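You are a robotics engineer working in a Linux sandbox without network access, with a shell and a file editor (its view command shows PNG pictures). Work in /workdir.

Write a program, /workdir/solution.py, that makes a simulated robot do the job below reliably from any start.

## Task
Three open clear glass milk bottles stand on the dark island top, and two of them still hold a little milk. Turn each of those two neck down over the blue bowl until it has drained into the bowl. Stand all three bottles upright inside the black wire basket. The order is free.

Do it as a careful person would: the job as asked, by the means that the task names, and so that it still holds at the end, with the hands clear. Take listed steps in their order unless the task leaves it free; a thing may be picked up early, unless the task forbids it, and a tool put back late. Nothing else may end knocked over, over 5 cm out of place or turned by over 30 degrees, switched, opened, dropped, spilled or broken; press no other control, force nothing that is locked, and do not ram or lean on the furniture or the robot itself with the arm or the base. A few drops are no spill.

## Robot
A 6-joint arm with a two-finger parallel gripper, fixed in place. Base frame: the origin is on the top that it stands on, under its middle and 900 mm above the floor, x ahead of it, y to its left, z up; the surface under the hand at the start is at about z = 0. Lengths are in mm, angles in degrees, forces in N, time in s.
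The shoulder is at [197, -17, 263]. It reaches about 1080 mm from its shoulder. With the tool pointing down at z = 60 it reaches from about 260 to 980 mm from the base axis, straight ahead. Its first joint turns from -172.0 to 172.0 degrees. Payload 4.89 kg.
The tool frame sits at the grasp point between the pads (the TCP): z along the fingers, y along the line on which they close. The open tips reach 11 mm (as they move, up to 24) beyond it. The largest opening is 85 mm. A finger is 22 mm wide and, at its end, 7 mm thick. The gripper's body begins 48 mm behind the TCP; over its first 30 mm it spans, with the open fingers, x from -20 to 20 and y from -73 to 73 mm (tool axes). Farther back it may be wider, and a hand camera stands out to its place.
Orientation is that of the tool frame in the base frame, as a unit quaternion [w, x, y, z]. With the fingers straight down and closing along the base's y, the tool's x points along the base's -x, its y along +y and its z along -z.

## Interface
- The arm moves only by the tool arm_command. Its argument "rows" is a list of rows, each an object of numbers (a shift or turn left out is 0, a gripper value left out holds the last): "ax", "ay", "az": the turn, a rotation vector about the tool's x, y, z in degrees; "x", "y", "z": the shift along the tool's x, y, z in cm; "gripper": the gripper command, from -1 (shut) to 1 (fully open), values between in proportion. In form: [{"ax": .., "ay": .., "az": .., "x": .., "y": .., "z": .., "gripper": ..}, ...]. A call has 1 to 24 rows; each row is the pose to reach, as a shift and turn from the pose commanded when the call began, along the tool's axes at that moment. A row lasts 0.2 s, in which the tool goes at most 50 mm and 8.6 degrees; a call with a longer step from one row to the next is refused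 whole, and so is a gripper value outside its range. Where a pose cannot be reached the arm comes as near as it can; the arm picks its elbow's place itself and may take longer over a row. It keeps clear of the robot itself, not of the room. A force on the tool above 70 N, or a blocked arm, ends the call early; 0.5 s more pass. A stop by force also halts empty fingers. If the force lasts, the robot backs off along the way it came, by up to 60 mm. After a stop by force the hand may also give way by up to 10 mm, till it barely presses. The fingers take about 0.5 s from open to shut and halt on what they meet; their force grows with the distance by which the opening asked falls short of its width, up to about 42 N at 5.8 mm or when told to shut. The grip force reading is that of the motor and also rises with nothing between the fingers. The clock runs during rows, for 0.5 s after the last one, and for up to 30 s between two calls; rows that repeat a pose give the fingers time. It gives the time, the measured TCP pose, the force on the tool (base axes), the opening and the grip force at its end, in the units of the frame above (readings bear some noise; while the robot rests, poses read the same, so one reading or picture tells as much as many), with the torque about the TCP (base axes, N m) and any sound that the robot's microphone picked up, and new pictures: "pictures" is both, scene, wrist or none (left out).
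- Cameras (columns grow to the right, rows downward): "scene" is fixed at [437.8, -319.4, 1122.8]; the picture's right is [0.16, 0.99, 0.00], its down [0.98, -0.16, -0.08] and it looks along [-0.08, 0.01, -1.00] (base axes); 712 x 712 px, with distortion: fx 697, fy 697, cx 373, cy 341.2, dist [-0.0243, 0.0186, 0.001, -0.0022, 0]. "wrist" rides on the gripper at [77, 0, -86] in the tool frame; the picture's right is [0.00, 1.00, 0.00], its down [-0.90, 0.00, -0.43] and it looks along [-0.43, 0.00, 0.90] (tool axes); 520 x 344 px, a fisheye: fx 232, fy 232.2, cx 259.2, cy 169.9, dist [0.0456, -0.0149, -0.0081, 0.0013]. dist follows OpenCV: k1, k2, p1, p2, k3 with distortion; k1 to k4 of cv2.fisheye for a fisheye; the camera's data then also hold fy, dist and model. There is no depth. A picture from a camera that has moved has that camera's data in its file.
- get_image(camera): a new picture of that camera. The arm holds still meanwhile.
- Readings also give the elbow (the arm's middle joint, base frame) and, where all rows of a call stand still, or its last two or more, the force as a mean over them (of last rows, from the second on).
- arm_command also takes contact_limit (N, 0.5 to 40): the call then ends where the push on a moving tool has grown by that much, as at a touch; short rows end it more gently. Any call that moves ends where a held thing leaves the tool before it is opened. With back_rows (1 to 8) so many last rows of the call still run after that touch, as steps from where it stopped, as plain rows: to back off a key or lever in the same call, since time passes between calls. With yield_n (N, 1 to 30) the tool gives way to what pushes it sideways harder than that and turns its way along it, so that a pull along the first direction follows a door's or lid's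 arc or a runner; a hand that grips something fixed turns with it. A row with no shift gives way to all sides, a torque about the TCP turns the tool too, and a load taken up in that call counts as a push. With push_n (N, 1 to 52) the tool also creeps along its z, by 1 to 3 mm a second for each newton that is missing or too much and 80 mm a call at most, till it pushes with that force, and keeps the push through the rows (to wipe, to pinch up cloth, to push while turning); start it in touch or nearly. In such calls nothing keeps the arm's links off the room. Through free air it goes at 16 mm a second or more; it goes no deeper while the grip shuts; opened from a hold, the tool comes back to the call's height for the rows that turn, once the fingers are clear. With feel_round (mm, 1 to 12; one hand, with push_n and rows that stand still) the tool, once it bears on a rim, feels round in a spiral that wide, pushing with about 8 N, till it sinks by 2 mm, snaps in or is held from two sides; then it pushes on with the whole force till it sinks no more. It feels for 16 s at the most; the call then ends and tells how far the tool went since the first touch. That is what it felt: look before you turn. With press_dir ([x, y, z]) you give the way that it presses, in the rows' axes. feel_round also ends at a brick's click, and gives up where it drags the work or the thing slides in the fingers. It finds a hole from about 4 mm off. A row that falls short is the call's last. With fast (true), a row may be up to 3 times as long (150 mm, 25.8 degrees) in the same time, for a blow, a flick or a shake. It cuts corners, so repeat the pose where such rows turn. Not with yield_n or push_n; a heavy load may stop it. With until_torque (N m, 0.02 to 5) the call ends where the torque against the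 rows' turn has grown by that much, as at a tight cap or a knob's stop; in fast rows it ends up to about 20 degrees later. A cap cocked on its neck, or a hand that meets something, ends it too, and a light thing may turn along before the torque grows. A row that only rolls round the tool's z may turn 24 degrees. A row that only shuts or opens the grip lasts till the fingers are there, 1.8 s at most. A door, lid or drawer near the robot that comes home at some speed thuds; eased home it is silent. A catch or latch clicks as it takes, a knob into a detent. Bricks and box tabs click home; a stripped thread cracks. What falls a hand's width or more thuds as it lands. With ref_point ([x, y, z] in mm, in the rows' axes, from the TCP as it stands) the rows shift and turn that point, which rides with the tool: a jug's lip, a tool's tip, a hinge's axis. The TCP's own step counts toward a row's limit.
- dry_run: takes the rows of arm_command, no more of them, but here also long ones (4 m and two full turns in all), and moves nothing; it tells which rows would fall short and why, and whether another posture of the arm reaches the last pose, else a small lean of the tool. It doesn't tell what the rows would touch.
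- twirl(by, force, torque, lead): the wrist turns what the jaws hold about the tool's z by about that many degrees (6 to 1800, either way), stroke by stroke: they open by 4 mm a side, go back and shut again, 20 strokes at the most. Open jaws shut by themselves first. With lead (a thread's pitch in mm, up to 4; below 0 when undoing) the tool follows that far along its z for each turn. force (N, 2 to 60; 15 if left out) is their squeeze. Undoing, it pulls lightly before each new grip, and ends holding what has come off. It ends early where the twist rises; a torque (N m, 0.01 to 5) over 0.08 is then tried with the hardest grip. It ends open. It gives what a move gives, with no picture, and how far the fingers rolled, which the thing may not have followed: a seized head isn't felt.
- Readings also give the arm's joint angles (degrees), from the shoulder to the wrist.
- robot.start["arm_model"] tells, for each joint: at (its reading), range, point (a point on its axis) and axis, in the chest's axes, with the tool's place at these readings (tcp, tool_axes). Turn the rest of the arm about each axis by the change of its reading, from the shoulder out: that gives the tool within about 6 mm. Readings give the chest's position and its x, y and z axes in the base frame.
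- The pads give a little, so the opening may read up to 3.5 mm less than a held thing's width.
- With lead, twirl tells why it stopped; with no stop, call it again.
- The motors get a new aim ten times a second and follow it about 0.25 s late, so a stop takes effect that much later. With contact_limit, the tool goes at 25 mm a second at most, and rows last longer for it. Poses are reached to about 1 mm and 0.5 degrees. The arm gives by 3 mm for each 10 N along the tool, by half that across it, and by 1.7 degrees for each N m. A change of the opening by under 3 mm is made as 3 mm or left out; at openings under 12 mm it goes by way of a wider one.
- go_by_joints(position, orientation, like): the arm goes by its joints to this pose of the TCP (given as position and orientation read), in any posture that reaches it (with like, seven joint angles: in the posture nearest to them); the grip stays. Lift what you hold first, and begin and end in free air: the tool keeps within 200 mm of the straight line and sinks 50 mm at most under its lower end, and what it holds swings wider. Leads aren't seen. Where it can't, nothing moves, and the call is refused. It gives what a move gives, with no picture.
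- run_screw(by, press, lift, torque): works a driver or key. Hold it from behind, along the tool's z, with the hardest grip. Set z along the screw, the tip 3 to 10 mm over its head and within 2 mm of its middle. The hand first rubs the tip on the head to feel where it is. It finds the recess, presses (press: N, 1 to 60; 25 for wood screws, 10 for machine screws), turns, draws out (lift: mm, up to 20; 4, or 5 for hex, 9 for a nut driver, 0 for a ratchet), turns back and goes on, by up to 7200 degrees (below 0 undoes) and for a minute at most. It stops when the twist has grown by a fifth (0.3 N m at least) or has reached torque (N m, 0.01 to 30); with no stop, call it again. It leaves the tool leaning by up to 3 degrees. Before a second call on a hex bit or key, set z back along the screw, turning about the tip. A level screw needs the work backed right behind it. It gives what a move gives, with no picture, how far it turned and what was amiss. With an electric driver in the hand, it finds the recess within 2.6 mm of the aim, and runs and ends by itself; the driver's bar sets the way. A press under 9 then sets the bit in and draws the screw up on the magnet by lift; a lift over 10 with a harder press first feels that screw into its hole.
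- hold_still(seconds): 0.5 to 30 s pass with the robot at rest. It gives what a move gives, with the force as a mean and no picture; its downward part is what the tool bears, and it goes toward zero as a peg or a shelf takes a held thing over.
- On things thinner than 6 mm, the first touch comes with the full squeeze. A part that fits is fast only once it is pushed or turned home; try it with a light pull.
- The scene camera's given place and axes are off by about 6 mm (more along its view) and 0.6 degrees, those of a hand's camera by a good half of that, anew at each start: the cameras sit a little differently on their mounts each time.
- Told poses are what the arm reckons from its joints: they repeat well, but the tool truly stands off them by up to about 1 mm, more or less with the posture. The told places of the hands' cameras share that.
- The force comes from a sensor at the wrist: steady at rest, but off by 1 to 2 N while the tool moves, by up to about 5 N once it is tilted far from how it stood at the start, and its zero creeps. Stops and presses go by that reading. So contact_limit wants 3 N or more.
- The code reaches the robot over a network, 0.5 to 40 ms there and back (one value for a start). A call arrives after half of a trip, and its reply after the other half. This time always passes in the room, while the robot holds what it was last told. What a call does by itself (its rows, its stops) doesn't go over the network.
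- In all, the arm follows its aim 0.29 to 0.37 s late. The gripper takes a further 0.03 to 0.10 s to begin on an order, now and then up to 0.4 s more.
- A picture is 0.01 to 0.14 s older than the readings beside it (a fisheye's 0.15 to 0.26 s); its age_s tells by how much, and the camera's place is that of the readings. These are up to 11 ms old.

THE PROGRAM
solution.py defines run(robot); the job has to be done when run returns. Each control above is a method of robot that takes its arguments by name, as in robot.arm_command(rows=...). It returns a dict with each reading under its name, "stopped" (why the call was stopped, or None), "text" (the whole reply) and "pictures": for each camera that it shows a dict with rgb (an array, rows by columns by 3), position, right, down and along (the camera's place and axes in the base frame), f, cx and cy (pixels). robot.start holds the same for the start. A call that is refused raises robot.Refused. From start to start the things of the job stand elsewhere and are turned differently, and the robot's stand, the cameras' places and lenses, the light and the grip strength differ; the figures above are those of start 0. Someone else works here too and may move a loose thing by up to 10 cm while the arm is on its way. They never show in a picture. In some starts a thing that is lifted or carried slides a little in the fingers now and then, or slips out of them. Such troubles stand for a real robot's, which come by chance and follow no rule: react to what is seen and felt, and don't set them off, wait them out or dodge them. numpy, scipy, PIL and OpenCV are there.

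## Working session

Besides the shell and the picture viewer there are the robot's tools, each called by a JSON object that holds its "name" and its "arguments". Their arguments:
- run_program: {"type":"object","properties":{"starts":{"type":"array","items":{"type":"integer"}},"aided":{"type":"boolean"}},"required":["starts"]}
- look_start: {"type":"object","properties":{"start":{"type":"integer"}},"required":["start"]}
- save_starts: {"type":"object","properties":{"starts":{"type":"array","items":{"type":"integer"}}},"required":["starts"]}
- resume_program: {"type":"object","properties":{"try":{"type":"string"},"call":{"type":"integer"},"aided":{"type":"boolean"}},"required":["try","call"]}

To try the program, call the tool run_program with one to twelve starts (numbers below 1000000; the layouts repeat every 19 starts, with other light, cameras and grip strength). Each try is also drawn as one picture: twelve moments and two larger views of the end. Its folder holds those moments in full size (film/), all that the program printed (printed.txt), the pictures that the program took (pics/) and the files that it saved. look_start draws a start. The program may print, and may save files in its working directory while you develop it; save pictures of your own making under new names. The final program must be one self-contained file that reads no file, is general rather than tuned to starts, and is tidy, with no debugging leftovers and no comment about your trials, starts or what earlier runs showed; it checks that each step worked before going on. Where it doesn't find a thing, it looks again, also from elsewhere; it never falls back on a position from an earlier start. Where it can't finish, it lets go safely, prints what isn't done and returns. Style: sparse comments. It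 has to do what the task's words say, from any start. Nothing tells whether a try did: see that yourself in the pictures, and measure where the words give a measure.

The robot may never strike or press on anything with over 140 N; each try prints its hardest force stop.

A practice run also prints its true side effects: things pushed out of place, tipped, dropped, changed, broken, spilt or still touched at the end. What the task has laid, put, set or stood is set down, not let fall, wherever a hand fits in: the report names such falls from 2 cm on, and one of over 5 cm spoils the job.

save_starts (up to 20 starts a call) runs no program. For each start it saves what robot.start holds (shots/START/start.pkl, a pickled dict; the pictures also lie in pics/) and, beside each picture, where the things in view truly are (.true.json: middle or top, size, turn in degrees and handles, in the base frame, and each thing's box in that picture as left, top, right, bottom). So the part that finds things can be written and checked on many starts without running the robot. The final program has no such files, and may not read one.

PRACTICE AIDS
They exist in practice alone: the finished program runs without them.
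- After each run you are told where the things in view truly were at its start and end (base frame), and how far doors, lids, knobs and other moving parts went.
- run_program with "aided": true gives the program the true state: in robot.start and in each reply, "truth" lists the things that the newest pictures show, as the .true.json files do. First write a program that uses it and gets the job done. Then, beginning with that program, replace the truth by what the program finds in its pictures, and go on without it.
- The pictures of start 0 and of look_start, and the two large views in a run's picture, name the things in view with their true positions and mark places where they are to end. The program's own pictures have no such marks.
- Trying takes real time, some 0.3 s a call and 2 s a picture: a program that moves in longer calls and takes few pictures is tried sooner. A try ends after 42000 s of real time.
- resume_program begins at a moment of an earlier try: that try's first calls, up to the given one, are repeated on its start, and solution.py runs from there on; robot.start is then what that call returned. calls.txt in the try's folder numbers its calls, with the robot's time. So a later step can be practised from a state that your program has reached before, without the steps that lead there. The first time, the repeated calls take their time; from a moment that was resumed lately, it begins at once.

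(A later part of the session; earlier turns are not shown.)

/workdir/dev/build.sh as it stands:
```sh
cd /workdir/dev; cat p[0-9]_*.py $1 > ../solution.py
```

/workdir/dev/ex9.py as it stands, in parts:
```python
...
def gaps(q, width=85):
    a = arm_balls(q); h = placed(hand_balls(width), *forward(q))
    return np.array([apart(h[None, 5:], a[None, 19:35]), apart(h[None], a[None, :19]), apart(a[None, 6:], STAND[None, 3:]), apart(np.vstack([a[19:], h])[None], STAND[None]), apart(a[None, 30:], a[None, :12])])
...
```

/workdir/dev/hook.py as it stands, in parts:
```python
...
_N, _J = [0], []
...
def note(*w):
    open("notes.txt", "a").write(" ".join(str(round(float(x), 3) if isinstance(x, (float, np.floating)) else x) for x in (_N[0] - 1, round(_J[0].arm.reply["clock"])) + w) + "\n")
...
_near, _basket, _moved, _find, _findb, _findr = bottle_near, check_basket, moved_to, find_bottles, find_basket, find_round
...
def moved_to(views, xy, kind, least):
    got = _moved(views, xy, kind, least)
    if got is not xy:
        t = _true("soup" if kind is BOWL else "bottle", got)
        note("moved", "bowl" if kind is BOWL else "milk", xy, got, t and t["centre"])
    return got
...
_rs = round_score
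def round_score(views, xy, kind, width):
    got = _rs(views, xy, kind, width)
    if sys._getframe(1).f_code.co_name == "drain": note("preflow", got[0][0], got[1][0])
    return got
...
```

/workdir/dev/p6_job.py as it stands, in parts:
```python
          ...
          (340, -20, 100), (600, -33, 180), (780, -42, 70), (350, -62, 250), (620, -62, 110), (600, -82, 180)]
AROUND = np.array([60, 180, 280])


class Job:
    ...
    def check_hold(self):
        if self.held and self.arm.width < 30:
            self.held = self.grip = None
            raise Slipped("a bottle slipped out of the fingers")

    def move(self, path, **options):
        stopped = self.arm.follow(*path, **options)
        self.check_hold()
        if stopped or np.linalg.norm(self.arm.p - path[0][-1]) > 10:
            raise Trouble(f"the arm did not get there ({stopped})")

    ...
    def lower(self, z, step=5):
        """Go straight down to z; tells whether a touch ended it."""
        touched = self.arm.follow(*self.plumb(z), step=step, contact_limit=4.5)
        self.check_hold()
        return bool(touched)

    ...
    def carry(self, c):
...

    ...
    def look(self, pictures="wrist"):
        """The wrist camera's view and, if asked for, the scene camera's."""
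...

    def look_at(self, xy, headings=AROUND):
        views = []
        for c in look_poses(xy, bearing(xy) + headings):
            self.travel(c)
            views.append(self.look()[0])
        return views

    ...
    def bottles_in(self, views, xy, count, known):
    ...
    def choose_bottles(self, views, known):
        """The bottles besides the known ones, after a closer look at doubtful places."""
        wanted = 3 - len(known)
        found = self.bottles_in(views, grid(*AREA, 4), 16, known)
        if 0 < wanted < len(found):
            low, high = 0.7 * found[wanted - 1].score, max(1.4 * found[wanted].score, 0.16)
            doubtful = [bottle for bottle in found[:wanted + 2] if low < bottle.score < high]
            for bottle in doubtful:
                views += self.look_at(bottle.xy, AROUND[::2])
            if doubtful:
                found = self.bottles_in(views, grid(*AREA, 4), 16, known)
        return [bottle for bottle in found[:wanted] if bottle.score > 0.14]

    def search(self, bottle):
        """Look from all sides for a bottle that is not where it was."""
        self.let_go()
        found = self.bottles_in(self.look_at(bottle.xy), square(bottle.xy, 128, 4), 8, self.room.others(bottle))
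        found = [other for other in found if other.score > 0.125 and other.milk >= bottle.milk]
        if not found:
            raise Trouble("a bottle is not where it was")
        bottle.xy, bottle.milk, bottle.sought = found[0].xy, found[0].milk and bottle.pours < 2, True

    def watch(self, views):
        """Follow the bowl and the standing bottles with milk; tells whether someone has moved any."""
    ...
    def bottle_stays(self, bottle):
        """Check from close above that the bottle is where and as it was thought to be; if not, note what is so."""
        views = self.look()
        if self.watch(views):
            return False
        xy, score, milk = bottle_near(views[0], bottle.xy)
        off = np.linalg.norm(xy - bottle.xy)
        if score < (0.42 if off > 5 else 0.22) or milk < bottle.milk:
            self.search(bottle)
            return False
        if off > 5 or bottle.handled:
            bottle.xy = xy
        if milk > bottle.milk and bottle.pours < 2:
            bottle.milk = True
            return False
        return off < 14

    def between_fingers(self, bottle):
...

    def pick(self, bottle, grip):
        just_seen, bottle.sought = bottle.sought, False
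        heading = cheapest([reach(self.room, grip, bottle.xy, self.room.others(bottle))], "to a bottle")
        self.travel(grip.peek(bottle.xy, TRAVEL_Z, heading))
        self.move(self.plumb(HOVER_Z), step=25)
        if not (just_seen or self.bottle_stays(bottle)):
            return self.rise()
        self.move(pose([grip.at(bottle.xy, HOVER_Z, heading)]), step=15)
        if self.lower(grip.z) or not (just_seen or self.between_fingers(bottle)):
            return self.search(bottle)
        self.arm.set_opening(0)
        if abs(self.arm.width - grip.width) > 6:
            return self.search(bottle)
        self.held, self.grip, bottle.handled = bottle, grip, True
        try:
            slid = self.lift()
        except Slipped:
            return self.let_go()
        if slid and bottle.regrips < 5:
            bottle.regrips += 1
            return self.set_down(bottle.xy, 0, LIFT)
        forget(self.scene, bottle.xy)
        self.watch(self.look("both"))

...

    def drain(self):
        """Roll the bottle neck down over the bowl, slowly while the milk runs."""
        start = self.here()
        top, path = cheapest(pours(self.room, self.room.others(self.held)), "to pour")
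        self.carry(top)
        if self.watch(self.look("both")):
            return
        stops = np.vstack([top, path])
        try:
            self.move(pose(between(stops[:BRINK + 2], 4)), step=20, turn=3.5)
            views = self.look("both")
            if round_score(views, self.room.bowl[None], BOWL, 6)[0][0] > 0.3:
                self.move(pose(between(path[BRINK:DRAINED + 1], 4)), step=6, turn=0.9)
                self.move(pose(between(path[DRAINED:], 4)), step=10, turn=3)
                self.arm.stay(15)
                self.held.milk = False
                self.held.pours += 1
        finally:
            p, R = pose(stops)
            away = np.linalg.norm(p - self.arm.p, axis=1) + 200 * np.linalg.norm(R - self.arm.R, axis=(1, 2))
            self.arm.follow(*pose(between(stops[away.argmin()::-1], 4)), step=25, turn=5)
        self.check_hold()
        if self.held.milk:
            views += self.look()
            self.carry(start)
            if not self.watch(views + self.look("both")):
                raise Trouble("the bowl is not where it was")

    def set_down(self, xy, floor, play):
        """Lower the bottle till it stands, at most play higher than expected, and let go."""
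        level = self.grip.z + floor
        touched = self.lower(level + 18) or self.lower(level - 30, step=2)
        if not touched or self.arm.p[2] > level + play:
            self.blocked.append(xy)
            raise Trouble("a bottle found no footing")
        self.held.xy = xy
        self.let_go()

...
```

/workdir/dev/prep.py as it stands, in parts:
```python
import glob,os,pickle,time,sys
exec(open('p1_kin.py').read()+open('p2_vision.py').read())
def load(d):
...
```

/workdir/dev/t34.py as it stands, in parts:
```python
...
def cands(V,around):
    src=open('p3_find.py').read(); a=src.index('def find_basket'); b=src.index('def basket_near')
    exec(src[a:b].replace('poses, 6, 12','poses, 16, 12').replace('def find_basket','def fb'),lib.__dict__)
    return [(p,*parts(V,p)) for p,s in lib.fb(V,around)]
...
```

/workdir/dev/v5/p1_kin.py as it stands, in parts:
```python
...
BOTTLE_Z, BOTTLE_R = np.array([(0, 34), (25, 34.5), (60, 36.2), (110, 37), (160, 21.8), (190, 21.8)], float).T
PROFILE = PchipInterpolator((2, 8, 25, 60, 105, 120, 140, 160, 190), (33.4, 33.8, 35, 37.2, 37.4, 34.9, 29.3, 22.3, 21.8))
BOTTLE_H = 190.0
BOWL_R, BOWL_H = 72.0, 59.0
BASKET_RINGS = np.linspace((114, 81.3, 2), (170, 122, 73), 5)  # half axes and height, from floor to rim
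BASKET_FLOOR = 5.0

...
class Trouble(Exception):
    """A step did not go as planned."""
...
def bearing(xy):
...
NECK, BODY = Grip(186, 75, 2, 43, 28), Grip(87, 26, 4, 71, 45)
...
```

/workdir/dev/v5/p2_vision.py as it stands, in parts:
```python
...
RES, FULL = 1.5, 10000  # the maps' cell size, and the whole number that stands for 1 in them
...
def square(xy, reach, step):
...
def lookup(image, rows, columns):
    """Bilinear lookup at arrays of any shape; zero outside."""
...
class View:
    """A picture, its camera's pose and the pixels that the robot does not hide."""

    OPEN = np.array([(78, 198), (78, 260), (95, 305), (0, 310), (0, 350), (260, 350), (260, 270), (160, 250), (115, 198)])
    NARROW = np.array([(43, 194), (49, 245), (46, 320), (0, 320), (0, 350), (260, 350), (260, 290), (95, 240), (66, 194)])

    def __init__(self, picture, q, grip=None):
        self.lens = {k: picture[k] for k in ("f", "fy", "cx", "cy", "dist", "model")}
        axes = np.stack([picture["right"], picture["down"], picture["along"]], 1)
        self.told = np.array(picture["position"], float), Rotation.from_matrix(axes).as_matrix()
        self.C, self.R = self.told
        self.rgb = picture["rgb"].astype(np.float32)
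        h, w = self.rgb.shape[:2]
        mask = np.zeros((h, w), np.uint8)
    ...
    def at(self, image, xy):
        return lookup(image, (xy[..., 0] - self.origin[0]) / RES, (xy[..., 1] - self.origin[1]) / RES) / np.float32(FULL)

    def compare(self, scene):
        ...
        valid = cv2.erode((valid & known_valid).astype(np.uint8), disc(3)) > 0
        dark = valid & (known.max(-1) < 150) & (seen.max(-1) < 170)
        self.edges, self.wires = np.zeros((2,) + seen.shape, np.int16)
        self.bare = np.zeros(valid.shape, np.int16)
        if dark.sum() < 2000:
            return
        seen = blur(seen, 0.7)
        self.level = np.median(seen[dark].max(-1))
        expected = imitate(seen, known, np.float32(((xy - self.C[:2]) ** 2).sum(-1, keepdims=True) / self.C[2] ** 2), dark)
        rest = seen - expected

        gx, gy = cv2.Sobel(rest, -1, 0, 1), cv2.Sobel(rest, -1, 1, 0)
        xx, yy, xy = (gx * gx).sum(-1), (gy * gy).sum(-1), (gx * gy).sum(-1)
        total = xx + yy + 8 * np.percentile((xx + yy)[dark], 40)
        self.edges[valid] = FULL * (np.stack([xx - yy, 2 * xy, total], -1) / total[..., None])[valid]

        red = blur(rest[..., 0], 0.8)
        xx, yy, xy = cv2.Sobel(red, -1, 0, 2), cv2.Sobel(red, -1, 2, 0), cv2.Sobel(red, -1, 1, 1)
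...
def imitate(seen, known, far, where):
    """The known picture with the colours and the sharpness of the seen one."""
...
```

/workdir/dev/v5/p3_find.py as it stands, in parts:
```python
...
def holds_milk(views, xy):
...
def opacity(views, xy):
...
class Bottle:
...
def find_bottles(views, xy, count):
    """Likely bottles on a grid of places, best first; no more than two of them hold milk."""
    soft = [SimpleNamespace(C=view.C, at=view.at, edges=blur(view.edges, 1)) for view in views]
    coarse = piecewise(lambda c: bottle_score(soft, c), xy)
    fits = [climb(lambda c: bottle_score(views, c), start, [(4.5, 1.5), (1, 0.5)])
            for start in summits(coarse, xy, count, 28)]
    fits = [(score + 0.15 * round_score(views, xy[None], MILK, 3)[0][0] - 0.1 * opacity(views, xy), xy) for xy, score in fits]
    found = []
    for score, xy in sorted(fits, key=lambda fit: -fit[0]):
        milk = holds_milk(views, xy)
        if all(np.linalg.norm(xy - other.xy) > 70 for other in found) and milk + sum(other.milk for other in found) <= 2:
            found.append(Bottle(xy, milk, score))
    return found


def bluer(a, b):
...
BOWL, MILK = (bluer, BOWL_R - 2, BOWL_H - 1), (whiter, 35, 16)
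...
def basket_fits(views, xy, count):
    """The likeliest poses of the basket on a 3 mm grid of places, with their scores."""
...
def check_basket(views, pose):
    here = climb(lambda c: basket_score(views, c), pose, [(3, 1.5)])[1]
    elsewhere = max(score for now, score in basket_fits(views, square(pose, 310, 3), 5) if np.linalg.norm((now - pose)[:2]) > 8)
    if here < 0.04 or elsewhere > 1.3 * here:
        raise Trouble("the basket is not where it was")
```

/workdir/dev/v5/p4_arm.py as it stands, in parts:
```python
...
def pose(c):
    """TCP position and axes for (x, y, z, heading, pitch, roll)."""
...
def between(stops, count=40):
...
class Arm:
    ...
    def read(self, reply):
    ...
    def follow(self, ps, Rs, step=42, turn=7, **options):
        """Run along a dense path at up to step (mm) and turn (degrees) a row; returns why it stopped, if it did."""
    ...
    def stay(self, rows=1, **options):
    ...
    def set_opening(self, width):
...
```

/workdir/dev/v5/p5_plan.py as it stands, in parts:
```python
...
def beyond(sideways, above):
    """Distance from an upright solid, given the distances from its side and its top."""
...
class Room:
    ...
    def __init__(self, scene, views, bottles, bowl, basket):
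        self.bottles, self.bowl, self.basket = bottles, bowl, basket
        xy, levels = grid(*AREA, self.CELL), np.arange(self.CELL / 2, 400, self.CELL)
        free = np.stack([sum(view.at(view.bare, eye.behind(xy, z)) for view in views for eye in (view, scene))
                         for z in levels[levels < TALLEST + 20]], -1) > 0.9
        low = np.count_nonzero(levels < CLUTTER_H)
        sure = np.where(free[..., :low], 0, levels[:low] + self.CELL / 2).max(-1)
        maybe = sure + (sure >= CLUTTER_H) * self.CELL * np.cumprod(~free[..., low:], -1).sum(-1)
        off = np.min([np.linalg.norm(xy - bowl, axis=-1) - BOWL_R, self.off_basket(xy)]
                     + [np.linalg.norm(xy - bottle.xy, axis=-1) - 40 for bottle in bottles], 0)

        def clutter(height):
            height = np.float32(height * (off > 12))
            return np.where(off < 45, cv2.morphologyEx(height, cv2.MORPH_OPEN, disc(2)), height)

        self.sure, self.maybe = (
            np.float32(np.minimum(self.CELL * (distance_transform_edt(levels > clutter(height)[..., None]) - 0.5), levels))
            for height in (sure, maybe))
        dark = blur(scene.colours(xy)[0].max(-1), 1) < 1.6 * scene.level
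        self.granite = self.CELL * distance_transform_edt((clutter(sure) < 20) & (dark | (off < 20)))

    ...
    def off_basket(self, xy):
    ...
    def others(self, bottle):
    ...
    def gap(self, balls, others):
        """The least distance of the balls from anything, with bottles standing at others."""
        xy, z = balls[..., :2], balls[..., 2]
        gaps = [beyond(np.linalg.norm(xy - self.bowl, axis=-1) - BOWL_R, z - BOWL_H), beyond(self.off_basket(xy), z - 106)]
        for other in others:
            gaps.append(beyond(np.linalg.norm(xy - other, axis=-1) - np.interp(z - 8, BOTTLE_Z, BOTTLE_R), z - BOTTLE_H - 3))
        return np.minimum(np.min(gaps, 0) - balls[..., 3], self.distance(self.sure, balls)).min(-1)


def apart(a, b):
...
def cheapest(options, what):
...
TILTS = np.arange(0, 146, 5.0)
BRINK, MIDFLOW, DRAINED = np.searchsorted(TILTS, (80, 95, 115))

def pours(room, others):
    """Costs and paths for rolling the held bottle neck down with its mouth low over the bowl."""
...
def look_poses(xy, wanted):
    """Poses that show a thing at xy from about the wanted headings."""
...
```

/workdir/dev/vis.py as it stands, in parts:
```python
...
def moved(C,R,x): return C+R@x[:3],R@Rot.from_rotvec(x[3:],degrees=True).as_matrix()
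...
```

```bash
cd /workdir/dev; mkdir -p v6; cp p[0-9]_*.py v6/; python - <<'E'
import re
def sub(f,a,b):
    s=open(f).read(); assert s.count(a)==1,(f,a,s.count(a)); open(f,'w').write(s.replace(a,b))
sub('p3_find.py','''        milk = holds_milk(views, xy)
        if all(np.linalg.norm(xy - other.xy) > 70 for other in found) and milk + sum(other.milk for other in found) <= 2:
            found.append(Bottle(xy, milk, score))
''','''        milk = holds_milk(views, xy)
        if milk and (score < 0.2 or sum(other.milk for other in found) == 2):
            continue
        if all(np.linalg.norm(xy - other.xy) > 70 for other in found):
            found.append(Bottle(xy, milk, score))
''')
sub('p5_plan.py','BRINK, MIDFLOW, DRAINED = np.searchsorted(TILTS, (80, 95, 115))','ASLANT, BRINK, MIDFLOW, DRAINED = np.searchsorted(TILTS, (30, 80, 95, 115))')
sub('p6_job.py','if bottle.score > 0.14]','if bottle.score > (0.14 if self.surveys == 1 else 0.12)]')
sub('p6_job.py','''        found = self.bottles_in(self.look_at(bottle.xy), square(bottle.xy, 128, 4), 8, self.room.others(bottle))
        found = [other for other in found if other.score > 0.125 and other.milk >= bottle.milk]
''','''        views = self.look_at(bottle.xy, (40, 120, 200, 280))
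        found = self.bottles_in(views, square(bottle.xy, 128, 4), 8, self.room.others(bottle))
        found = [other for other in found if other.score > 0.1 and other.milk >= bottle.milk]
''')
sub('p6_job.py','''    def look_at(self, xy, headings=AROUND):
        views = []
        for c in look_poses(xy, bearing(xy) + headings):''','''    def look_at(self, xy, headings=(60, 180, 280)):
        views = []
        for c in look_poses(xy, bearing(xy) + np.array(headings)):''')
sub('p6_job.py','AROUND = np.array([60, 180, 280])\n','')
sub('p6_job.py','self.look_at(bottle.xy, AROUND[::2])','self.look_at(bottle.xy, (60, 280))')
sub('p6_job.py','(0.42 if off > 5 else 0.22)','(0.5 if off > 5 else 0.22)')
sub('p6_job.py','''        if self.lower(grip.z) or not (just_seen or self.between_fingers(bottle)):
            return self.search(bottle)
        self.arm.set_opening(0)
        if abs(self.arm.width - grip.width) > 6:
            return self.search(bottle)
''','''        if self.lower(grip.z) or not (just_seen or self.between_fingers(bottle)) or not self.shut(grip):
            if just_seen:
                raise Trouble("a bottle is not where it was seen")
            return self.search(bottle)
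''')
sub('p6_job.py','''    def pick(self, bottle, grip):
''','''    def shut(self, grip):
        """Shut the fingers; tells whether they hold something as wide as they should."""
        self.arm.set_opening(0)
        return abs(self.arm.width - grip.width) < 6

    def pick(self, bottle, grip):
''')
s=open('p6_job.py').read()
a=s.index('    def drain(self):'); b=s.index('    def set_down(')
s=s[:a]+'''    def pour(self, top, path):
        """Roll the bottle neck down, slowly while the milk runs, unless the bowl has been moved."""
        self.move(pose(between(np.vstack([top, path[:ASLANT + 1]]), 4)), step=20, turn=3.5)
        if self.watch(self.look("both")):
            return
        self.move(pose(between(path[ASLANT:BRINK + 1], 4)), step=20, turn=3.5)
        views = self.look("both")
        if round_score(views, self.room.bowl[None], BOWL, 6)[0][0] < 0.3:
            if self.watch(views):
                return
            raise Trouble("the bowl is not where it was")
        self.move(pose(between(path[BRINK:DRAINED + 1], 4)), step=6, turn=0.9)
        self.move(pose(between(path[DRAINED:], 4)), step=10, turn=3)
        self.arm.stay(15)
        self.held.milk = False
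        self.held.pours += 1

    def drain(self):
        """Carry the bottle over the bowl, pour, and turn it upright again."""
        top, path = cheapest(pours(self.room, self.room.others(self.held)), "to pour")
        self.carry(top)
        try:
            self.pour(top, path)
        finally:
            stops = np.vstack([top, path])
            p, R = pose(stops)
            away = np.linalg.norm(p - self.arm.p, axis=1) + 200 * np.linalg.norm(R - self.arm.R, axis=(1, 2))
            self.arm.follow(*pose(between(stops[away.argmin()::-1], 4)), step=25, turn=5)
        self.check_hold()

'''+s[b:]
open('p6_job.py','w').write(s)
sub('hook.py','''== "drain": note("preflow"''','''== "pour": note("preflow"''')
sub('hook.py','''    got = _moved(views, xy, kind, least)
''','''    got = _moved(views, xy, kind, least)
    if kind is BOWL and _J[0].grip is BODY and _J[0].arm.R[2, 1] ** 2 > 0.05:
        note("aslant", *[a[0] for a in _rs(views, xy[None], kind, 6)], _findr(views, square(xy, 120, 8), kind))
''')
E
time python stress.py 0 1
```

```text
19 0 - t 267 gap 41 in 3 
20 0 - t 252 gap 9 in 3 
21 0 - t 259 gap 30 in 3 
22 0 - t 253 gap 28 in 3 
23 0 - t 279 gap 13 in 3 
24 0 - t 245 gap 20 in 3 
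25 0 - t 249 gap 0 in 3 
26 0 - t 252 gap 0 in 3 
27 0 - t 260 gap -4 in 3 
28 0 - t 247 gap 3 in 3 
29 0 - t 252 gap 0 in 3 
30 0 - t 258 gap 3 in 3 
31 0 - t 260 gap 3 in 3 
32 0 - t 261 gap 2 in 3 
33 0 - t 247 gap 31 in 3 
34 0 - t 258 gap 3 in 3 
35 0 - t 254 gap 22 in 3 
36 0 - t 260 gap 13 in 3 
37 0 - t 259 gap 14 in 3 
real	8m31.312s
user	8m27.160s
sys	0m0.354s
```

```bash
cd /workdir/dev; sh build.sh; cd ..; python -m pyflakes solution.py 2>&1 | head; awk 'length>120{print FILENAME": "FNR": "length}' solution.py; wc -l solution.py; python - <<'E'
import ast,re
src=open('/workdir/solution.py').read(); t=ast.parse(src)
names=[n.name for n in ast.walk(t) if isinstance(n,(ast.FunctionDef,ast.ClassDef))]+[x.id for n in t.body if isinstance(n,ast.Assign) for tg in n.targets for x in ast.walk(tg) if isinstance(x,ast.Name)]
names+=[n.attr for n in ast.walk(t) if isinstance(n,ast.Attribute) and isinstance(n.ctx,ast.Store)]
for n in sorted(set(names)):
    if len(re.findall(r'\b'+n+r'\b',src))<2: print('unused',n)
E
grep -n -B3 -A1 '^# ----' solution.py | head -60
```

```text
python3.13: No module named pyflakes
solution.py: 22: 122
solution.py: 216: 122
solution.py: 217: 122
solution.py: 285: 121
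solution.py: 303: 123
solution.py: 515: 126
solution.py: 669: 128
solution.py: 767: 123
solution.py: 803: 123
solution.py: 805: 125
1313 solution.py
unused run
49-    """The fingers have lost their bottle."""
50-
51-
52:# ---------------------------------------------------------------- kinematics
53-
--
174-    return np.concatenate([centres, np.broadcast_to(balls[:, 3:], centres.shape[:-1] + (1,))], -1)
175-
176-
177:# -------------------------------------------------------------------- cameras
178-
--
420-
421-
422-
423:# -------------------------------------------------------------------- finding
424-
--
671-        raise Trouble("the basket is not where it was")
672-
673-
674:# --------------------------------------------------------------------- motion
675-
--
736-        self.stay()
737-
738-
739:# ------------------------------------------------------------------- planning
740-
--
977-    return chosen
978-
979-
980:# ------------------------------------------------------------------------ job
981-
```

```bash
cd /workdir/dev; python - <<'E'
def sub(f,a,b):
    s=open(f).read(); assert s.count(a)==1,(f,a,s.count(a)); open(f,'w').write(s.replace(a,b))
s=open('p2_vision.py').read(); open('p2_vision.py','w').write(s.rstrip('\n')+'\n\n\n')
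sub('p1_kin.py','''PROFILE = PchipInterpolator((2, 8, 25, 60, 105, 120, 140, 160, 190), (33.4, 33.8, 35, 37.2, 37.4, 34.9, 29.3, 22.3, 21.8))''',
'''PROFILE = PchipInterpolator((2, 8, 25, 60, 105, 120, 140, 160, 190),
                            (33.4, 33.8, 35, 37.2, 37.4, 34.9, 29.3, 22.3, 21.8))  # the radius of its visible outline''')
sub('p2_vision.py','''    OPEN = np.array([(78, 198), (78, 260), (95, 305), (0, 310), (0, 350), (260, 350), (260, 270), (160, 250), (115, 198)])
    NARROW = np.array([(43, 194), (49, 245), (46, 320), (0, 320), (0, 350), (260, 350), (260, 290), (95, 240), (66, 194)])
''','''    # A finger's outline in the wrist picture, in pixels from its middle column and its top
    OPEN = np.c_[(78, 78, 95, 0, 0, 260, 260, 160, 115), (198, 260, 305, 310, 350, 350, 270, 250, 198)]
    NARROW = np.c_[(43, 49, 46, 0, 0, 260, 260, 95, 66), (194, 245, 320, 320, 350, 350, 290, 240, 194)]
''')
sub('p2_vision.py','''        expected = imitate(seen, known, np.float32(((xy - self.C[:2]) ** 2).sum(-1, keepdims=True) / self.C[2] ** 2), dark)
''','''        far = np.float32(((xy - self.C[:2]) ** 2).sum(-1, keepdims=True) / self.C[2] ** 2)
        expected = imitate(seen, known, far, dark)
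''')
sub('p2_vision.py','''        return lookup(image, (xy[..., 0] - self.origin[0]) / RES, (xy[..., 1] - self.origin[1]) / RES) / np.float32(FULL)
''','''        return lookup(image, *((xy[..., k] - self.origin[k]) / RES for k in (0, 1))) / np.float32(FULL)
''')
sub('p3_find.py','''    fits = [(score + 0.15 * round_score(views, xy[None], MILK, 3)[0][0] - 0.1 * opacity(views, xy), xy) for xy, score in fits]
''','''    fits = [(score + 0.15 * round_score(views, xy[None], MILK, 3)[0][0] - 0.1 * opacity(views, xy), xy)
            for xy, score in fits]
''')
sub('p3_find.py','''    elsewhere = max(score for now, score in basket_fits(views, square(pose, 310, 3), 5) if np.linalg.norm((now - pose)[:2]) > 8)
''','''    elsewhere = max(score for now, score in basket_fits(views, square(pose, 310, 3), 5)
                    if np.linalg.norm((now - pose)[:2]) > 8)
''')
sub('p5_plan.py','''        self.sure, self.maybe = (
            np.float32(np.minimum(self.CELL * (distance_transform_edt(levels > clutter(height)[..., None]) - 0.5), levels))
            for height in (sure, maybe))
''','''        def clearance(height):
            cells = distance_transform_edt(levels > clutter(height)[..., None])
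            return np.float32(np.minimum(self.CELL * (cells - 0.5), levels))

        self.sure, self.maybe = clearance(sure), clearance(maybe)
''')
sub('p5_plan.py','''        gaps = [beyond(np.linalg.norm(xy - self.bowl, axis=-1) - BOWL_R, z - BOWL_H), beyond(self.off_basket(xy), z - 106)]
        for other in others:
            gaps.append(beyond(np.linalg.norm(xy - other, axis=-1) - np.interp(z - 8, BOTTLE_Z, BOTTLE_R), z - BOTTLE_H - 3))
''','''        gaps = [beyond(np.linalg.norm(xy - self.bowl, axis=-1) - BOWL_R, z - BOWL_H),
                beyond(self.off_basket(xy), z - BASKET_H)]
        for other in others:
            sideways = np.linalg.norm(xy - other, axis=-1) - np.interp(z - 8, BOTTLE_Z, BOTTLE_R)
            gaps.append(beyond(sideways, z - BOTTLE_H - 3))
''')
sub('p1_kin.py','BASKET_FLOOR = 5.0','BASKET_FLOOR, BASKET_H = 5.0, 106.0')
E
sh build.sh; awk 'length>120{print FILENAME": "FNR": "length}' ../solution.py; python t31.py 19 33 017_start53; python stress.py 0 1 20
```

```text
19 0.30/e2M 0.27/e2M 0.20/e0 0.10/e392 0.09/e437 doubt 0 | basket 0.092 [  2.   0. 179.] | bowl 0.68 [ 0.  -1.5] t 2 5
33 0.36/e0M 0.34/e1 0.29/e1M 0.15/e150 0.12/e311 doubt 0 | basket 0.118 [  0.    0.  179.5] | bowl 0.75 [-1.  0.] t 2 5
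017_start53 0.32/e-1M 0.31/e-1M 0.23/e-1 0.11/e-1 0.11/e-1 doubt 0 | basket 0.111 None | bowl 0.80 None t 3 5
20 0 - t 252 gap 9 in 3 
```

```bash
cd /workdir/dev; sh build.sh "moves.py hook.py"; python -c "import ast;ast.parse(open('/workdir/solution.py').read())"; tail -5 ../solution.py; df -h /workdir | tail -1
```

```text
        job.do()
        import resource; note("end", resource.getrusage(resource.RUSAGE_SELF).ru_maxrss // 1024, "MB")
    except Exception:
        note(traceback.format_exc())
        print(traceback.format_exc()[-300:])
/dev/vda        252G   11G   71G  14% /
```

{"name": "run_program", "arguments": {"starts": [4,9,16,10,13,15,17,18], "aided": true}}

```text
start 4: the program ran to its end; ended at 871 s after 314 calls; force stops 0; side effects: soup bowl was pushed out of place; picture: runs/020_start4/film.png
truly, at the start (base frame, mm): capped milk bottle middle [568.0, -66.0, 95.0], turned -90.0 degrees; soup bowl middle [416.0, -195.0, 30.0], turned 61.0 degrees; wire basket top [325.0, -660.0, 4.0], turned -180.0 degrees; capped milk bottle middle [427.0, -400.0, 95.0], turned -177.0 degrees; capped milk bottle middle [591.0, -181.0, 95.0], turned -180.0 degrees; jar lid middle [660.0, -80.0, 99.0], turned -180.0 degrees; empty jar middle [660.0, -80.0, 52.0], turned -180.0 degrees; batter bowl middle [600.0, 90.0, 46.0], turned -180.0 degrees
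truly, at the end (base frame, mm): capped milk bottle middle [323.0, -620.0, 100.0], turned -75.0 degrees; soup bowl middle [492.0, -179.0, 30.0], turned 61.0 degrees; capped milk bottle middle [258.0, -676.0, 100.0], turned 172.0 degrees; capped milk bottle middle [390.0, -676.0, 100.0], turned 106.0 degrees; preserve jar middle [540.0, -500.0, 46.0], turned -110.0 degrees; wire basket middle [325.0, -660.0, 52.0], turned -180.0 degrees; dish cloth middle [248.0, -422.0, 1.0], its own corners [[350.0, -310.0, 3.0], [142.0, -319.0, 1.0], [150.0, -528.0, 1.0], [358.0, -519.0, 2.0]], 100% lying open; breakfast cup middle [643.0, -474.0, 33.0], turned -165.0 degrees; breakfast cup middle [634.0, -344.0, 33.0], turned 160.0 degrees; pepper mill top middle [381.0, -900.0, 118.0], turned to -0.0 degrees (shut 0.0, open 360.0)
truly, parts that move: pepper mill top turns from 0 (shut) to 360 (open) degrees: -0 at the start, -0 to -0 on the way, -0 at the end
Looking afresh: the bowl is not where it was.

start 9: the program ran to its end; ended at 731 s after 248 calls; force stops 0; side effects: none; picture: runs/020_start9/film.png
truly, at the start (base frame, mm): capped milk bottle middle [549.0, -45.0, 95.0], turned 175.0 degrees; soup bowl middle [390.0, 50.0, 30.0], turned 180.0 degrees; wire basket top [254.0, -647.0, 4.0], turned 178.0 degrees; capped milk bottle middle [420.0, -322.0, 95.0], turned 91.0 degrees; capped milk bottle middle [635.0, -161.0, 95.0], turned -88.0 degrees; jar lid middle [660.0, -30.0, 99.0], turned 180.0 degrees; batter bowl middle [600.0, 140.0, 46.0], turned 180.0 degrees; egg middle [324.0, 183.0, 36.0], turned -176.0 degrees; egg middle [320.0, 234.0, 36.0], turned -176.0 degrees; egg middle [272.0, 179.0, 36.0], turned -176.0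 degrees; milk jug middle [216.0, 28.0, 60.0], turned -100.0 degrees; empty jar middle [660.0, -30.0, 52.0], turned 180.0 degrees; egg middle [268.0, 231.0, 36.0], turned -176.0 degrees; small egg rack middle [270.0, 205.0, 18.0], turned -176.0 degrees; egg middle [216.0, 227.0, 36.0], turned -176.0 degrees
truly, at the end (base frame, mm): capped milk bottle middle [187.0, -656.0, 100.0], turned 157.0 degrees; soup bowl middle [390.0, 50.0, 30.0], turned 180.0 degrees; wire basket top [254.0, -647.0, 4.0], turned 178.0 degrees; capped milk bottle middle [258.0, -610.0, 100.0], turned 165.0 degrees; capped milk bottle middle [320.0, -661.0, 100.0], turned -149.0 degrees; pepper mill top middle [380.0, -850.0, 118.0], turned to -0.0 degrees (shut 0.0, open 360.0); spoon stand middle [511.0, -840.0, 135.0], turned 180.0 degrees; salt shaker lid middle [330.0, -895.0, 130.0], turned 180.0 degrees; salt jar lid middle [281.0, -860.0, 99.0], turned 155.0 degrees; wire basket middle [254.0, -647.0, 52.0], turned 178.0 degrees; pepper mill middle [380.0, -850.0, 50.0], turned 180.0 degrees; preserve jar middle [540.0, -450.0, 46.0], turned -110.0 degrees; teaspoon middle [565.0, -750.0, 3.0], turned -160.0 degrees; salt shaker middle [330.0, -895.0, 55.0], turned 180.0 degrees; salt jar middle [281.0, -860.0, 52.0], turned 155.0 degrees; spoon rest middle [604.0, -880.0, 9.0], turned 180.0 degrees
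truly, parts that move: pepper mill top turns from 0 (shut) to 360 (open) degrees: -0 at the start, -0 to -0 on the way, -0 at the end
Looking afresh: the basket is not where it was.

start 16: the program ran to its end; ended at 994 s after 330 calls; force stops 0; side effects: none; picture: runs/020_start16/film.png
truly, at the start (base frame, mm): capped milk bottle middle [441.0, -78.0, 95.0], turned 46.0 degrees; soup bowl middle [400.0, 136.0, 30.0], turned -45.0 degrees; wire basket top [802.0, -343.0, 4.0], turned -135.0 degrees; capped milk bottle middle [710.0, -56.0, 95.0], turned 136.0 degrees; capped milk bottle middle [703.0, 236.0, 95.0], turned -128.0 degrees; dish cloth middle [580.0, -229.0, 1.0], its own corners [[573.0, -78.0, 3.0], [432.0, -231.0, 1.0], [586.0, -373.0, 1.0], [726.0, -220.0, 2.0]], 100% lying open
truly, at the end (base frame, mm): capped milk bottle middle [767.0, -400.0, 100.0], turned -57.0 degrees; soup bowl middle [400.0, 136.0, 30.0], turned -45.0 degrees; wire basket top [802.0, -343.0, 4.0], turned -135.0 degrees; capped milk bottle middle [775.0, -315.0, 100.0], turned 45.0 degrees; capped milk bottle middle [860.0, -311.0, 100.0], turned 95.0 degrees; preserve jar middle [841.0, -78.0, 46.0], turned -65.0 degrees; wire basket middle [802.0, -343.0, 52.0], turned -135.0 degrees; dish cloth middle [580.0, -229.0, 1.0], its own corners [[573.0, -78.0, 3.0], [432.0, -231.0, 1.0], [586.0, -373.0, 1.0], [726.0, -220.0, 2.0]], 100% lying open; breakfast cup middle [897.0, 14.0, 33.0], turned -120.0 degrees; breakfast cup middle [798.0, 99.0, 33.0], turned -155.0 degrees; pepper mill top middle [1012.0, -473.0, 118.0], turned to -0.0 degrees (shut 0.0, open 360.0)
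truly, parts that move: pepper mill top turns from 0 (shut) to 360 (open) degrees: -0 at the start, -0 to -0 on the way, -0 at the end
Looking afresh: a bottle is not where it was.
Looking afresh: the basket is not where it was.

start 10: the program ran to its end; ended at 1106 s after 389 calls; force stops 0; side effects: none; picture: runs/020_start10/film.png
truly, at the start (base frame, mm): capped milk bottle middle [420.0, -144.0, 95.0], turned 80.0 degrees; soup bowl middle [390.0, 100.0, 30.0], turned -180.0 degrees; wire basket top [325.0, -560.0, 4.0], turned -180.0 degrees; capped milk bottle middle [480.0, -282.0, 95.0], turned 81.0 degrees; capped milk bottle middle [530.0, -80.0, 95.0], turned -180.0 degrees; jar lid middle [660.0, 20.0, 99.0], turned -180.0 degrees; breakfast cup middle [634.0, -244.0, 33.0], turned 160.0 degrees; empty jar middle [660.0, 20.0, 52.0], turned -180.0 degrees; preserve jar middle [540.0, -400.0, 46.0], turned -110.0 degrees; breakfast cup middle [643.0, -374.0, 33.0], turned -165.0 degrees
truly, at the end (base frame, mm): capped milk bottle middle [260.0, -572.0, 100.0], turned 48.0 degrees; soup bowl middle [390.0, 100.0, 30.0], turned -180.0 degrees; wire basket top [325.0, -560.0, 4.0], turned -180.0 degrees; capped milk bottle middle [326.0, -522.0, 100.0], turned 171.0 degrees; capped milk bottle middle [391.0, -577.0, 100.0], turned 128.0 degrees; preserve jar middle [540.0, -400.0, 46.0], turned -110.0 degrees; wire basket middle [325.0, -560.0, 52.0], turned -180.0 degrees; breakfast cup middle [643.0, -374.0, 33.0], turned -165.0 degrees; dish cloth middle [248.0, -322.0, 1.0], its own corners [[350.0, -210.0, 3.0], [142.0, -219.0, 1.0], [150.0, -428.0, 1.0], [358.0, -419.0, 2.0]], 100% lying open; breakfast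 cup middle [634.0, -244.0, 33.0], turned 160.0 degrees; pepper mill top middle [381.0, -800.0, 118.0], turned to -0.0 degrees (shut 0.0, open 360.0); teaspoon middle [566.0, -700.0, 3.0], turned -160.0 degrees; spoon stand middle [511.0, -790.0, 135.0], turned -180.0 degrees
truly, parts that move: pepper mill top turns from 0 (shut) to 360 (open) degrees: -0 at the start, -0 to -0 on the way, -0 at the end
Looking afresh: the basket is not where it was.
Looking afresh: the basket is not where it was.
Looking afresh: the basket is not where it was.
Looking afresh: the bowl is not where it was.

start 13: the program ran to its end; ended at 892 s after 315 calls; force stops 0; side effects: none; picture: runs/020_start13/film.png
truly, at the start (base frame, mm): capped milk bottle middle [307.0, -210.0, 95.0], turned 3.0 degrees; soup bowl middle [367.0, 50.0, 30.0], turned -175.0 degrees; wire basket top [325.0, -610.0, 4.0], turned -180.0 degrees; capped milk bottle middle [501.0, -314.0, 95.0], turned -99.0 degrees; capped milk bottle middle [530.0, -130.0, 95.0], turned -180.0 degrees; preserve jar middle [540.0, -450.0, 46.0], turned -110.0 degrees; breakfast cup middle [643.0, -424.0, 33.0], turned -165.0 degrees; breakfast cup middle [634.0, -294.0, 33.0], turned 160.0 degrees; dish cloth middle [248.0, -372.0, 1.0], its own corners [[350.0, -260.0, 3.0], [142.0, -269.0, 1.0], [150.0, -478.0, 1.0], [358.0, -469.0, 2.0]], 100% lying open; wire basket middle [325.0, -610.0, 52.0], turned -180.0 degrees
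truly, at the end (base frame, mm): capped milk bottle middle [259.0, -628.0, 100.0], turned -16.0 degrees; soup bowl middle [367.0, 50.0, 30.0], turned -175.0 degrees; wire basket top [325.0, -610.0, 4.0], turned 180.0 degrees; capped milk bottle middle [322.0, -571.0, 100.0], turned -41.0 degrees; capped milk bottle middle [389.0, -628.0, 100.0], turned 133.0 degrees; preserve jar middle [540.0, -450.0, 46.0], turned -110.0 degrees; wire basket middle [325.0, -610.0, 52.0], turned 180.0 degrees; breakfast cup middle [643.0, -424.0, 33.0], turned -165.0 degrees; dish cloth middle [248.0, -372.0, 1.0], its own corners [[350.0, -260.0, 3.0], [142.0, -269.0, 1.0], [150.0, -478.0, 1.0], [358.0, -469.0, 2.0]], 100% lying open; breakfast cup middle [634.0, -294.0, 33.0], turned 160.0 degrees; pepper mill top middle [381.0, -850.0, 118.0], turned to -0.0 degrees (shut 0.0, open 360.0); teaspoon middle [566.0, -750.0, 3.0], turned -160.0 degrees; spoon stand middle [511.0, -840.0, 135.0], turned -180.0 degrees
truly, parts that move: pepper mill top turns from 0 (shut) to 360 (open) degrees: -0 at the start, -0 to -0 on the way, -0 at the end
Looking afresh: the basket is not where it was.
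Looking afresh: the basket is not where it was.

start 15: the program ran to its end; ended at 708 s after 247 calls; force stops 0; side effects: none; picture: runs/020_start15/film.png
truly, at the start (base frame, mm): capped milk bottle middle [348.0, -71.0, 95.0], turned 96.0 degrees; soup bowl middle [390.0, 50.0, 30.0], turned -180.0 degrees; wire basket top [325.0, -610.0, 4.0], turned -180.0 degrees; capped milk bottle middle [489.0, -247.0, 95.0], turned -91.0 degrees; capped milk bottle middle [485.0, -70.0, 95.0], turned -2.0 degrees; preserve jar middle [540.0, -450.0, 46.0], turned -110.0 degrees; wire basket middle [325.0, -610.0, 52.0], turned -180.0 degrees; dish cloth middle [248.0, -372.0, 1.0], its own corners [[350.0, -260.0, 3.0], [142.0, -269.0, 1.0], [150.0, -478.0, 1.0], [358.0, -469.0, 2.0]], 100% lying open
truly, at the end (base frame, mm): capped milk bottle middle [262.0, -628.0, 100.0], turned 53.0 degrees; soup bowl middle [390.0, 50.0, 30.0], turned -180.0 degrees; wire basket top [325.0, -610.0, 4.0], turned -180.0 degrees; capped milk bottle middle [327.0, -571.0, 100.0], turned -38.0 degrees; capped milk bottle middle [387.0, -627.0, 100.0], turned -56.0 degrees; preserve jar middle [540.0, -450.0, 46.0], turned -110.0 degrees; wire basket middle [325.0, -610.0, 52.0], turned -180.0 degrees; breakfast cup middle [643.0, -424.0, 33.0], turned -165.0 degrees; dish cloth middle [248.0, -372.0, 1.0], its own corners [[350.0, -260.0, 3.0], [142.0, -269.0, 1.0], [150.0, -478.0, 1.0], [358.0, -469.0, 2.0]], 100% lying open; breakfast cup middle [634.0, -294.0, 33.0], turned 160.0 degrees; pepper mill top middle [381.0, -850.0, 118.0], turned to -0.0 degrees (shut 0.0, open 360.0); teaspoon middle [566.0, -750.0, 3.0], turned -160.0 degrees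; spoon stand middle [511.0, -840.0, 135.0], turned -180.0 degrees
truly, parts that move: pepper mill top turns from 0 (shut) to 360 (open) degrees: -0 at the start, -0 to -0 on the way, -0 at the end
Looking afresh: the basket is not where it was.

start 17: the program ran to its end; ended at 917 s after 326 calls; force stops 0; side effects: none; picture: runs/020_start17/film.png
truly, at the start (base frame, mm): capped milk bottle middle [372.0, -165.0, 95.0], turned -86.0 degrees; soup bowl middle [390.0, 0.0, 30.0], turned -180.0 degrees; wire basket top [325.0, -660.0, 4.0], turned -180.0 degrees; capped milk bottle middle [472.0, -322.0, 95.0], turned 0.0 degrees; capped milk bottle middle [627.0, -175.0, 95.0], turned 6.0 degrees; wire basket middle [325.0, -660.0, 52.0], turned -180.0 degrees; dish cloth middle [248.0, -422.0, 1.0], its own corners [[350.0, -310.0, 3.0], [142.0, -319.0, 1.0], [150.0, -528.0, 1.0], [358.0, -519.0, 2.0]], 100% lying open; preserve jar middle [540.0, -500.0, 46.0], turned -110.0 degrees; pepper mill top middle [381.0, -900.0, 118.0], turned to -0.0 degrees (shut 0.0, open 360.0); salt jar lid middle [281.0, -910.0, 99.0], turned 155.0 degrees; salt shaker lid middle [331.0, -945.0, 130.0], turned -180.0 degrees
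truly, at the end (base frame, mm): capped milk bottle middle [258.0, -672.0, 100.0], turned -116.0 degrees; soup bowl middle [390.0, 0.0, 30.0], turned -180.0 degrees; capped milk bottle middle [326.0, -623.0, 100.0], turned 57.0 degrees; capped milk bottle middle [390.0, -674.0, 100.0], turned -103.0 degrees; preserve jar middle [540.0, -500.0, 46.0], turned -110.0 degrees; wire basket middle [325.0, -660.0, 52.0], turned 180.0 degrees; dish cloth middle [248.0, -422.0, 1.0], its own corners [[350.0, -310.0, 3.0], [142.0, -319.0, 1.0], [150.0, -528.0, 1.0], [358.0, -519.0, 2.0]], 100% lying open; breakfast cup middle [643.0, -474.0, 33.0], turned -165.0 degrees; breakfast cup middle [634.0, -344.0, 33.0], turned 160.0 degrees; pepper mill top middle [381.0, -900.0, 118.0], turned to -0.0 degrees (shut 0.0, open 360.0)
truly, parts that move: pepper mill top turns from 0 (shut) to 360 (open) degrees: -0 at the start, -0 to -0 on the way, -0 at the end
Looking afresh: the basket is not where it was.
Looking afresh: the basket is not where it was.

start 18: the program ran to its end; ended at 860 s after 300 calls; force stops 0; side effects: none; picture: runs/020_start18/film.png
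truly, at the start (base frame, mm): capped milk bottle middle [380.0, -154.0, 95.0], turned 51.0 degrees; soup bowl middle [394.0, 156.0, 30.0], turned 157.0 degrees; wire basket top [715.0, -445.0, 4.0], turned -140.0 degrees; capped milk bottle middle [677.0, -11.0, 95.0], turned -143.0 degrees; capped milk bottle middle [610.0, 161.0, 95.0], turned 134.0 degrees; dish cloth middle [580.0, -229.0, 1.0], its own corners [[573.0, -78.0, 3.0], [432.0, -231.0, 1.0], [586.0, -373.0, 1.0], [726.0, -220.0, 2.0]], 100% lying open
truly, at the end (base frame, mm): capped milk bottle middle [758.0, -392.0, 100.0], turned -25.0 degrees; soup bowl middle [394.0, 156.0, 30.0], turned 157.0 degrees; wire basket top [715.0, -445.0, 4.0], turned -140.0 degrees; capped milk bottle middle [657.0, -469.0, 100.0], turned 77.0 degrees; capped milk bottle middle [740.0, -475.0, 100.0], turned -9.0 degrees; dish cloth middle [580.0, -229.0, 1.0], its own corners [[573.0, -78.0, 3.0], [432.0, -231.0, 1.0], [586.0, -373.0, 1.0], [726.0, -220.0, 2.0]], 100% lying open; wire basket middle [715.0, -445.0, 52.0], turned -140.0 degrees; preserve jar middle [841.0, -78.0, 46.0], turned -65.0 degrees; pepper mill top middle [1012.0, -473.0, 118.0], turned to -0.0 degrees (shut 0.0, open 360.0); salt jar lid middle [948.0, -551.0, 99.0], turned -160.0 degrees
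truly, parts that move: pepper mill top turns from 0 (shut) to 360 (open) degrees: -0 at the start, -0 to -0 on the way, -0 at the end
Looking afresh: the basket is not where it was.
```

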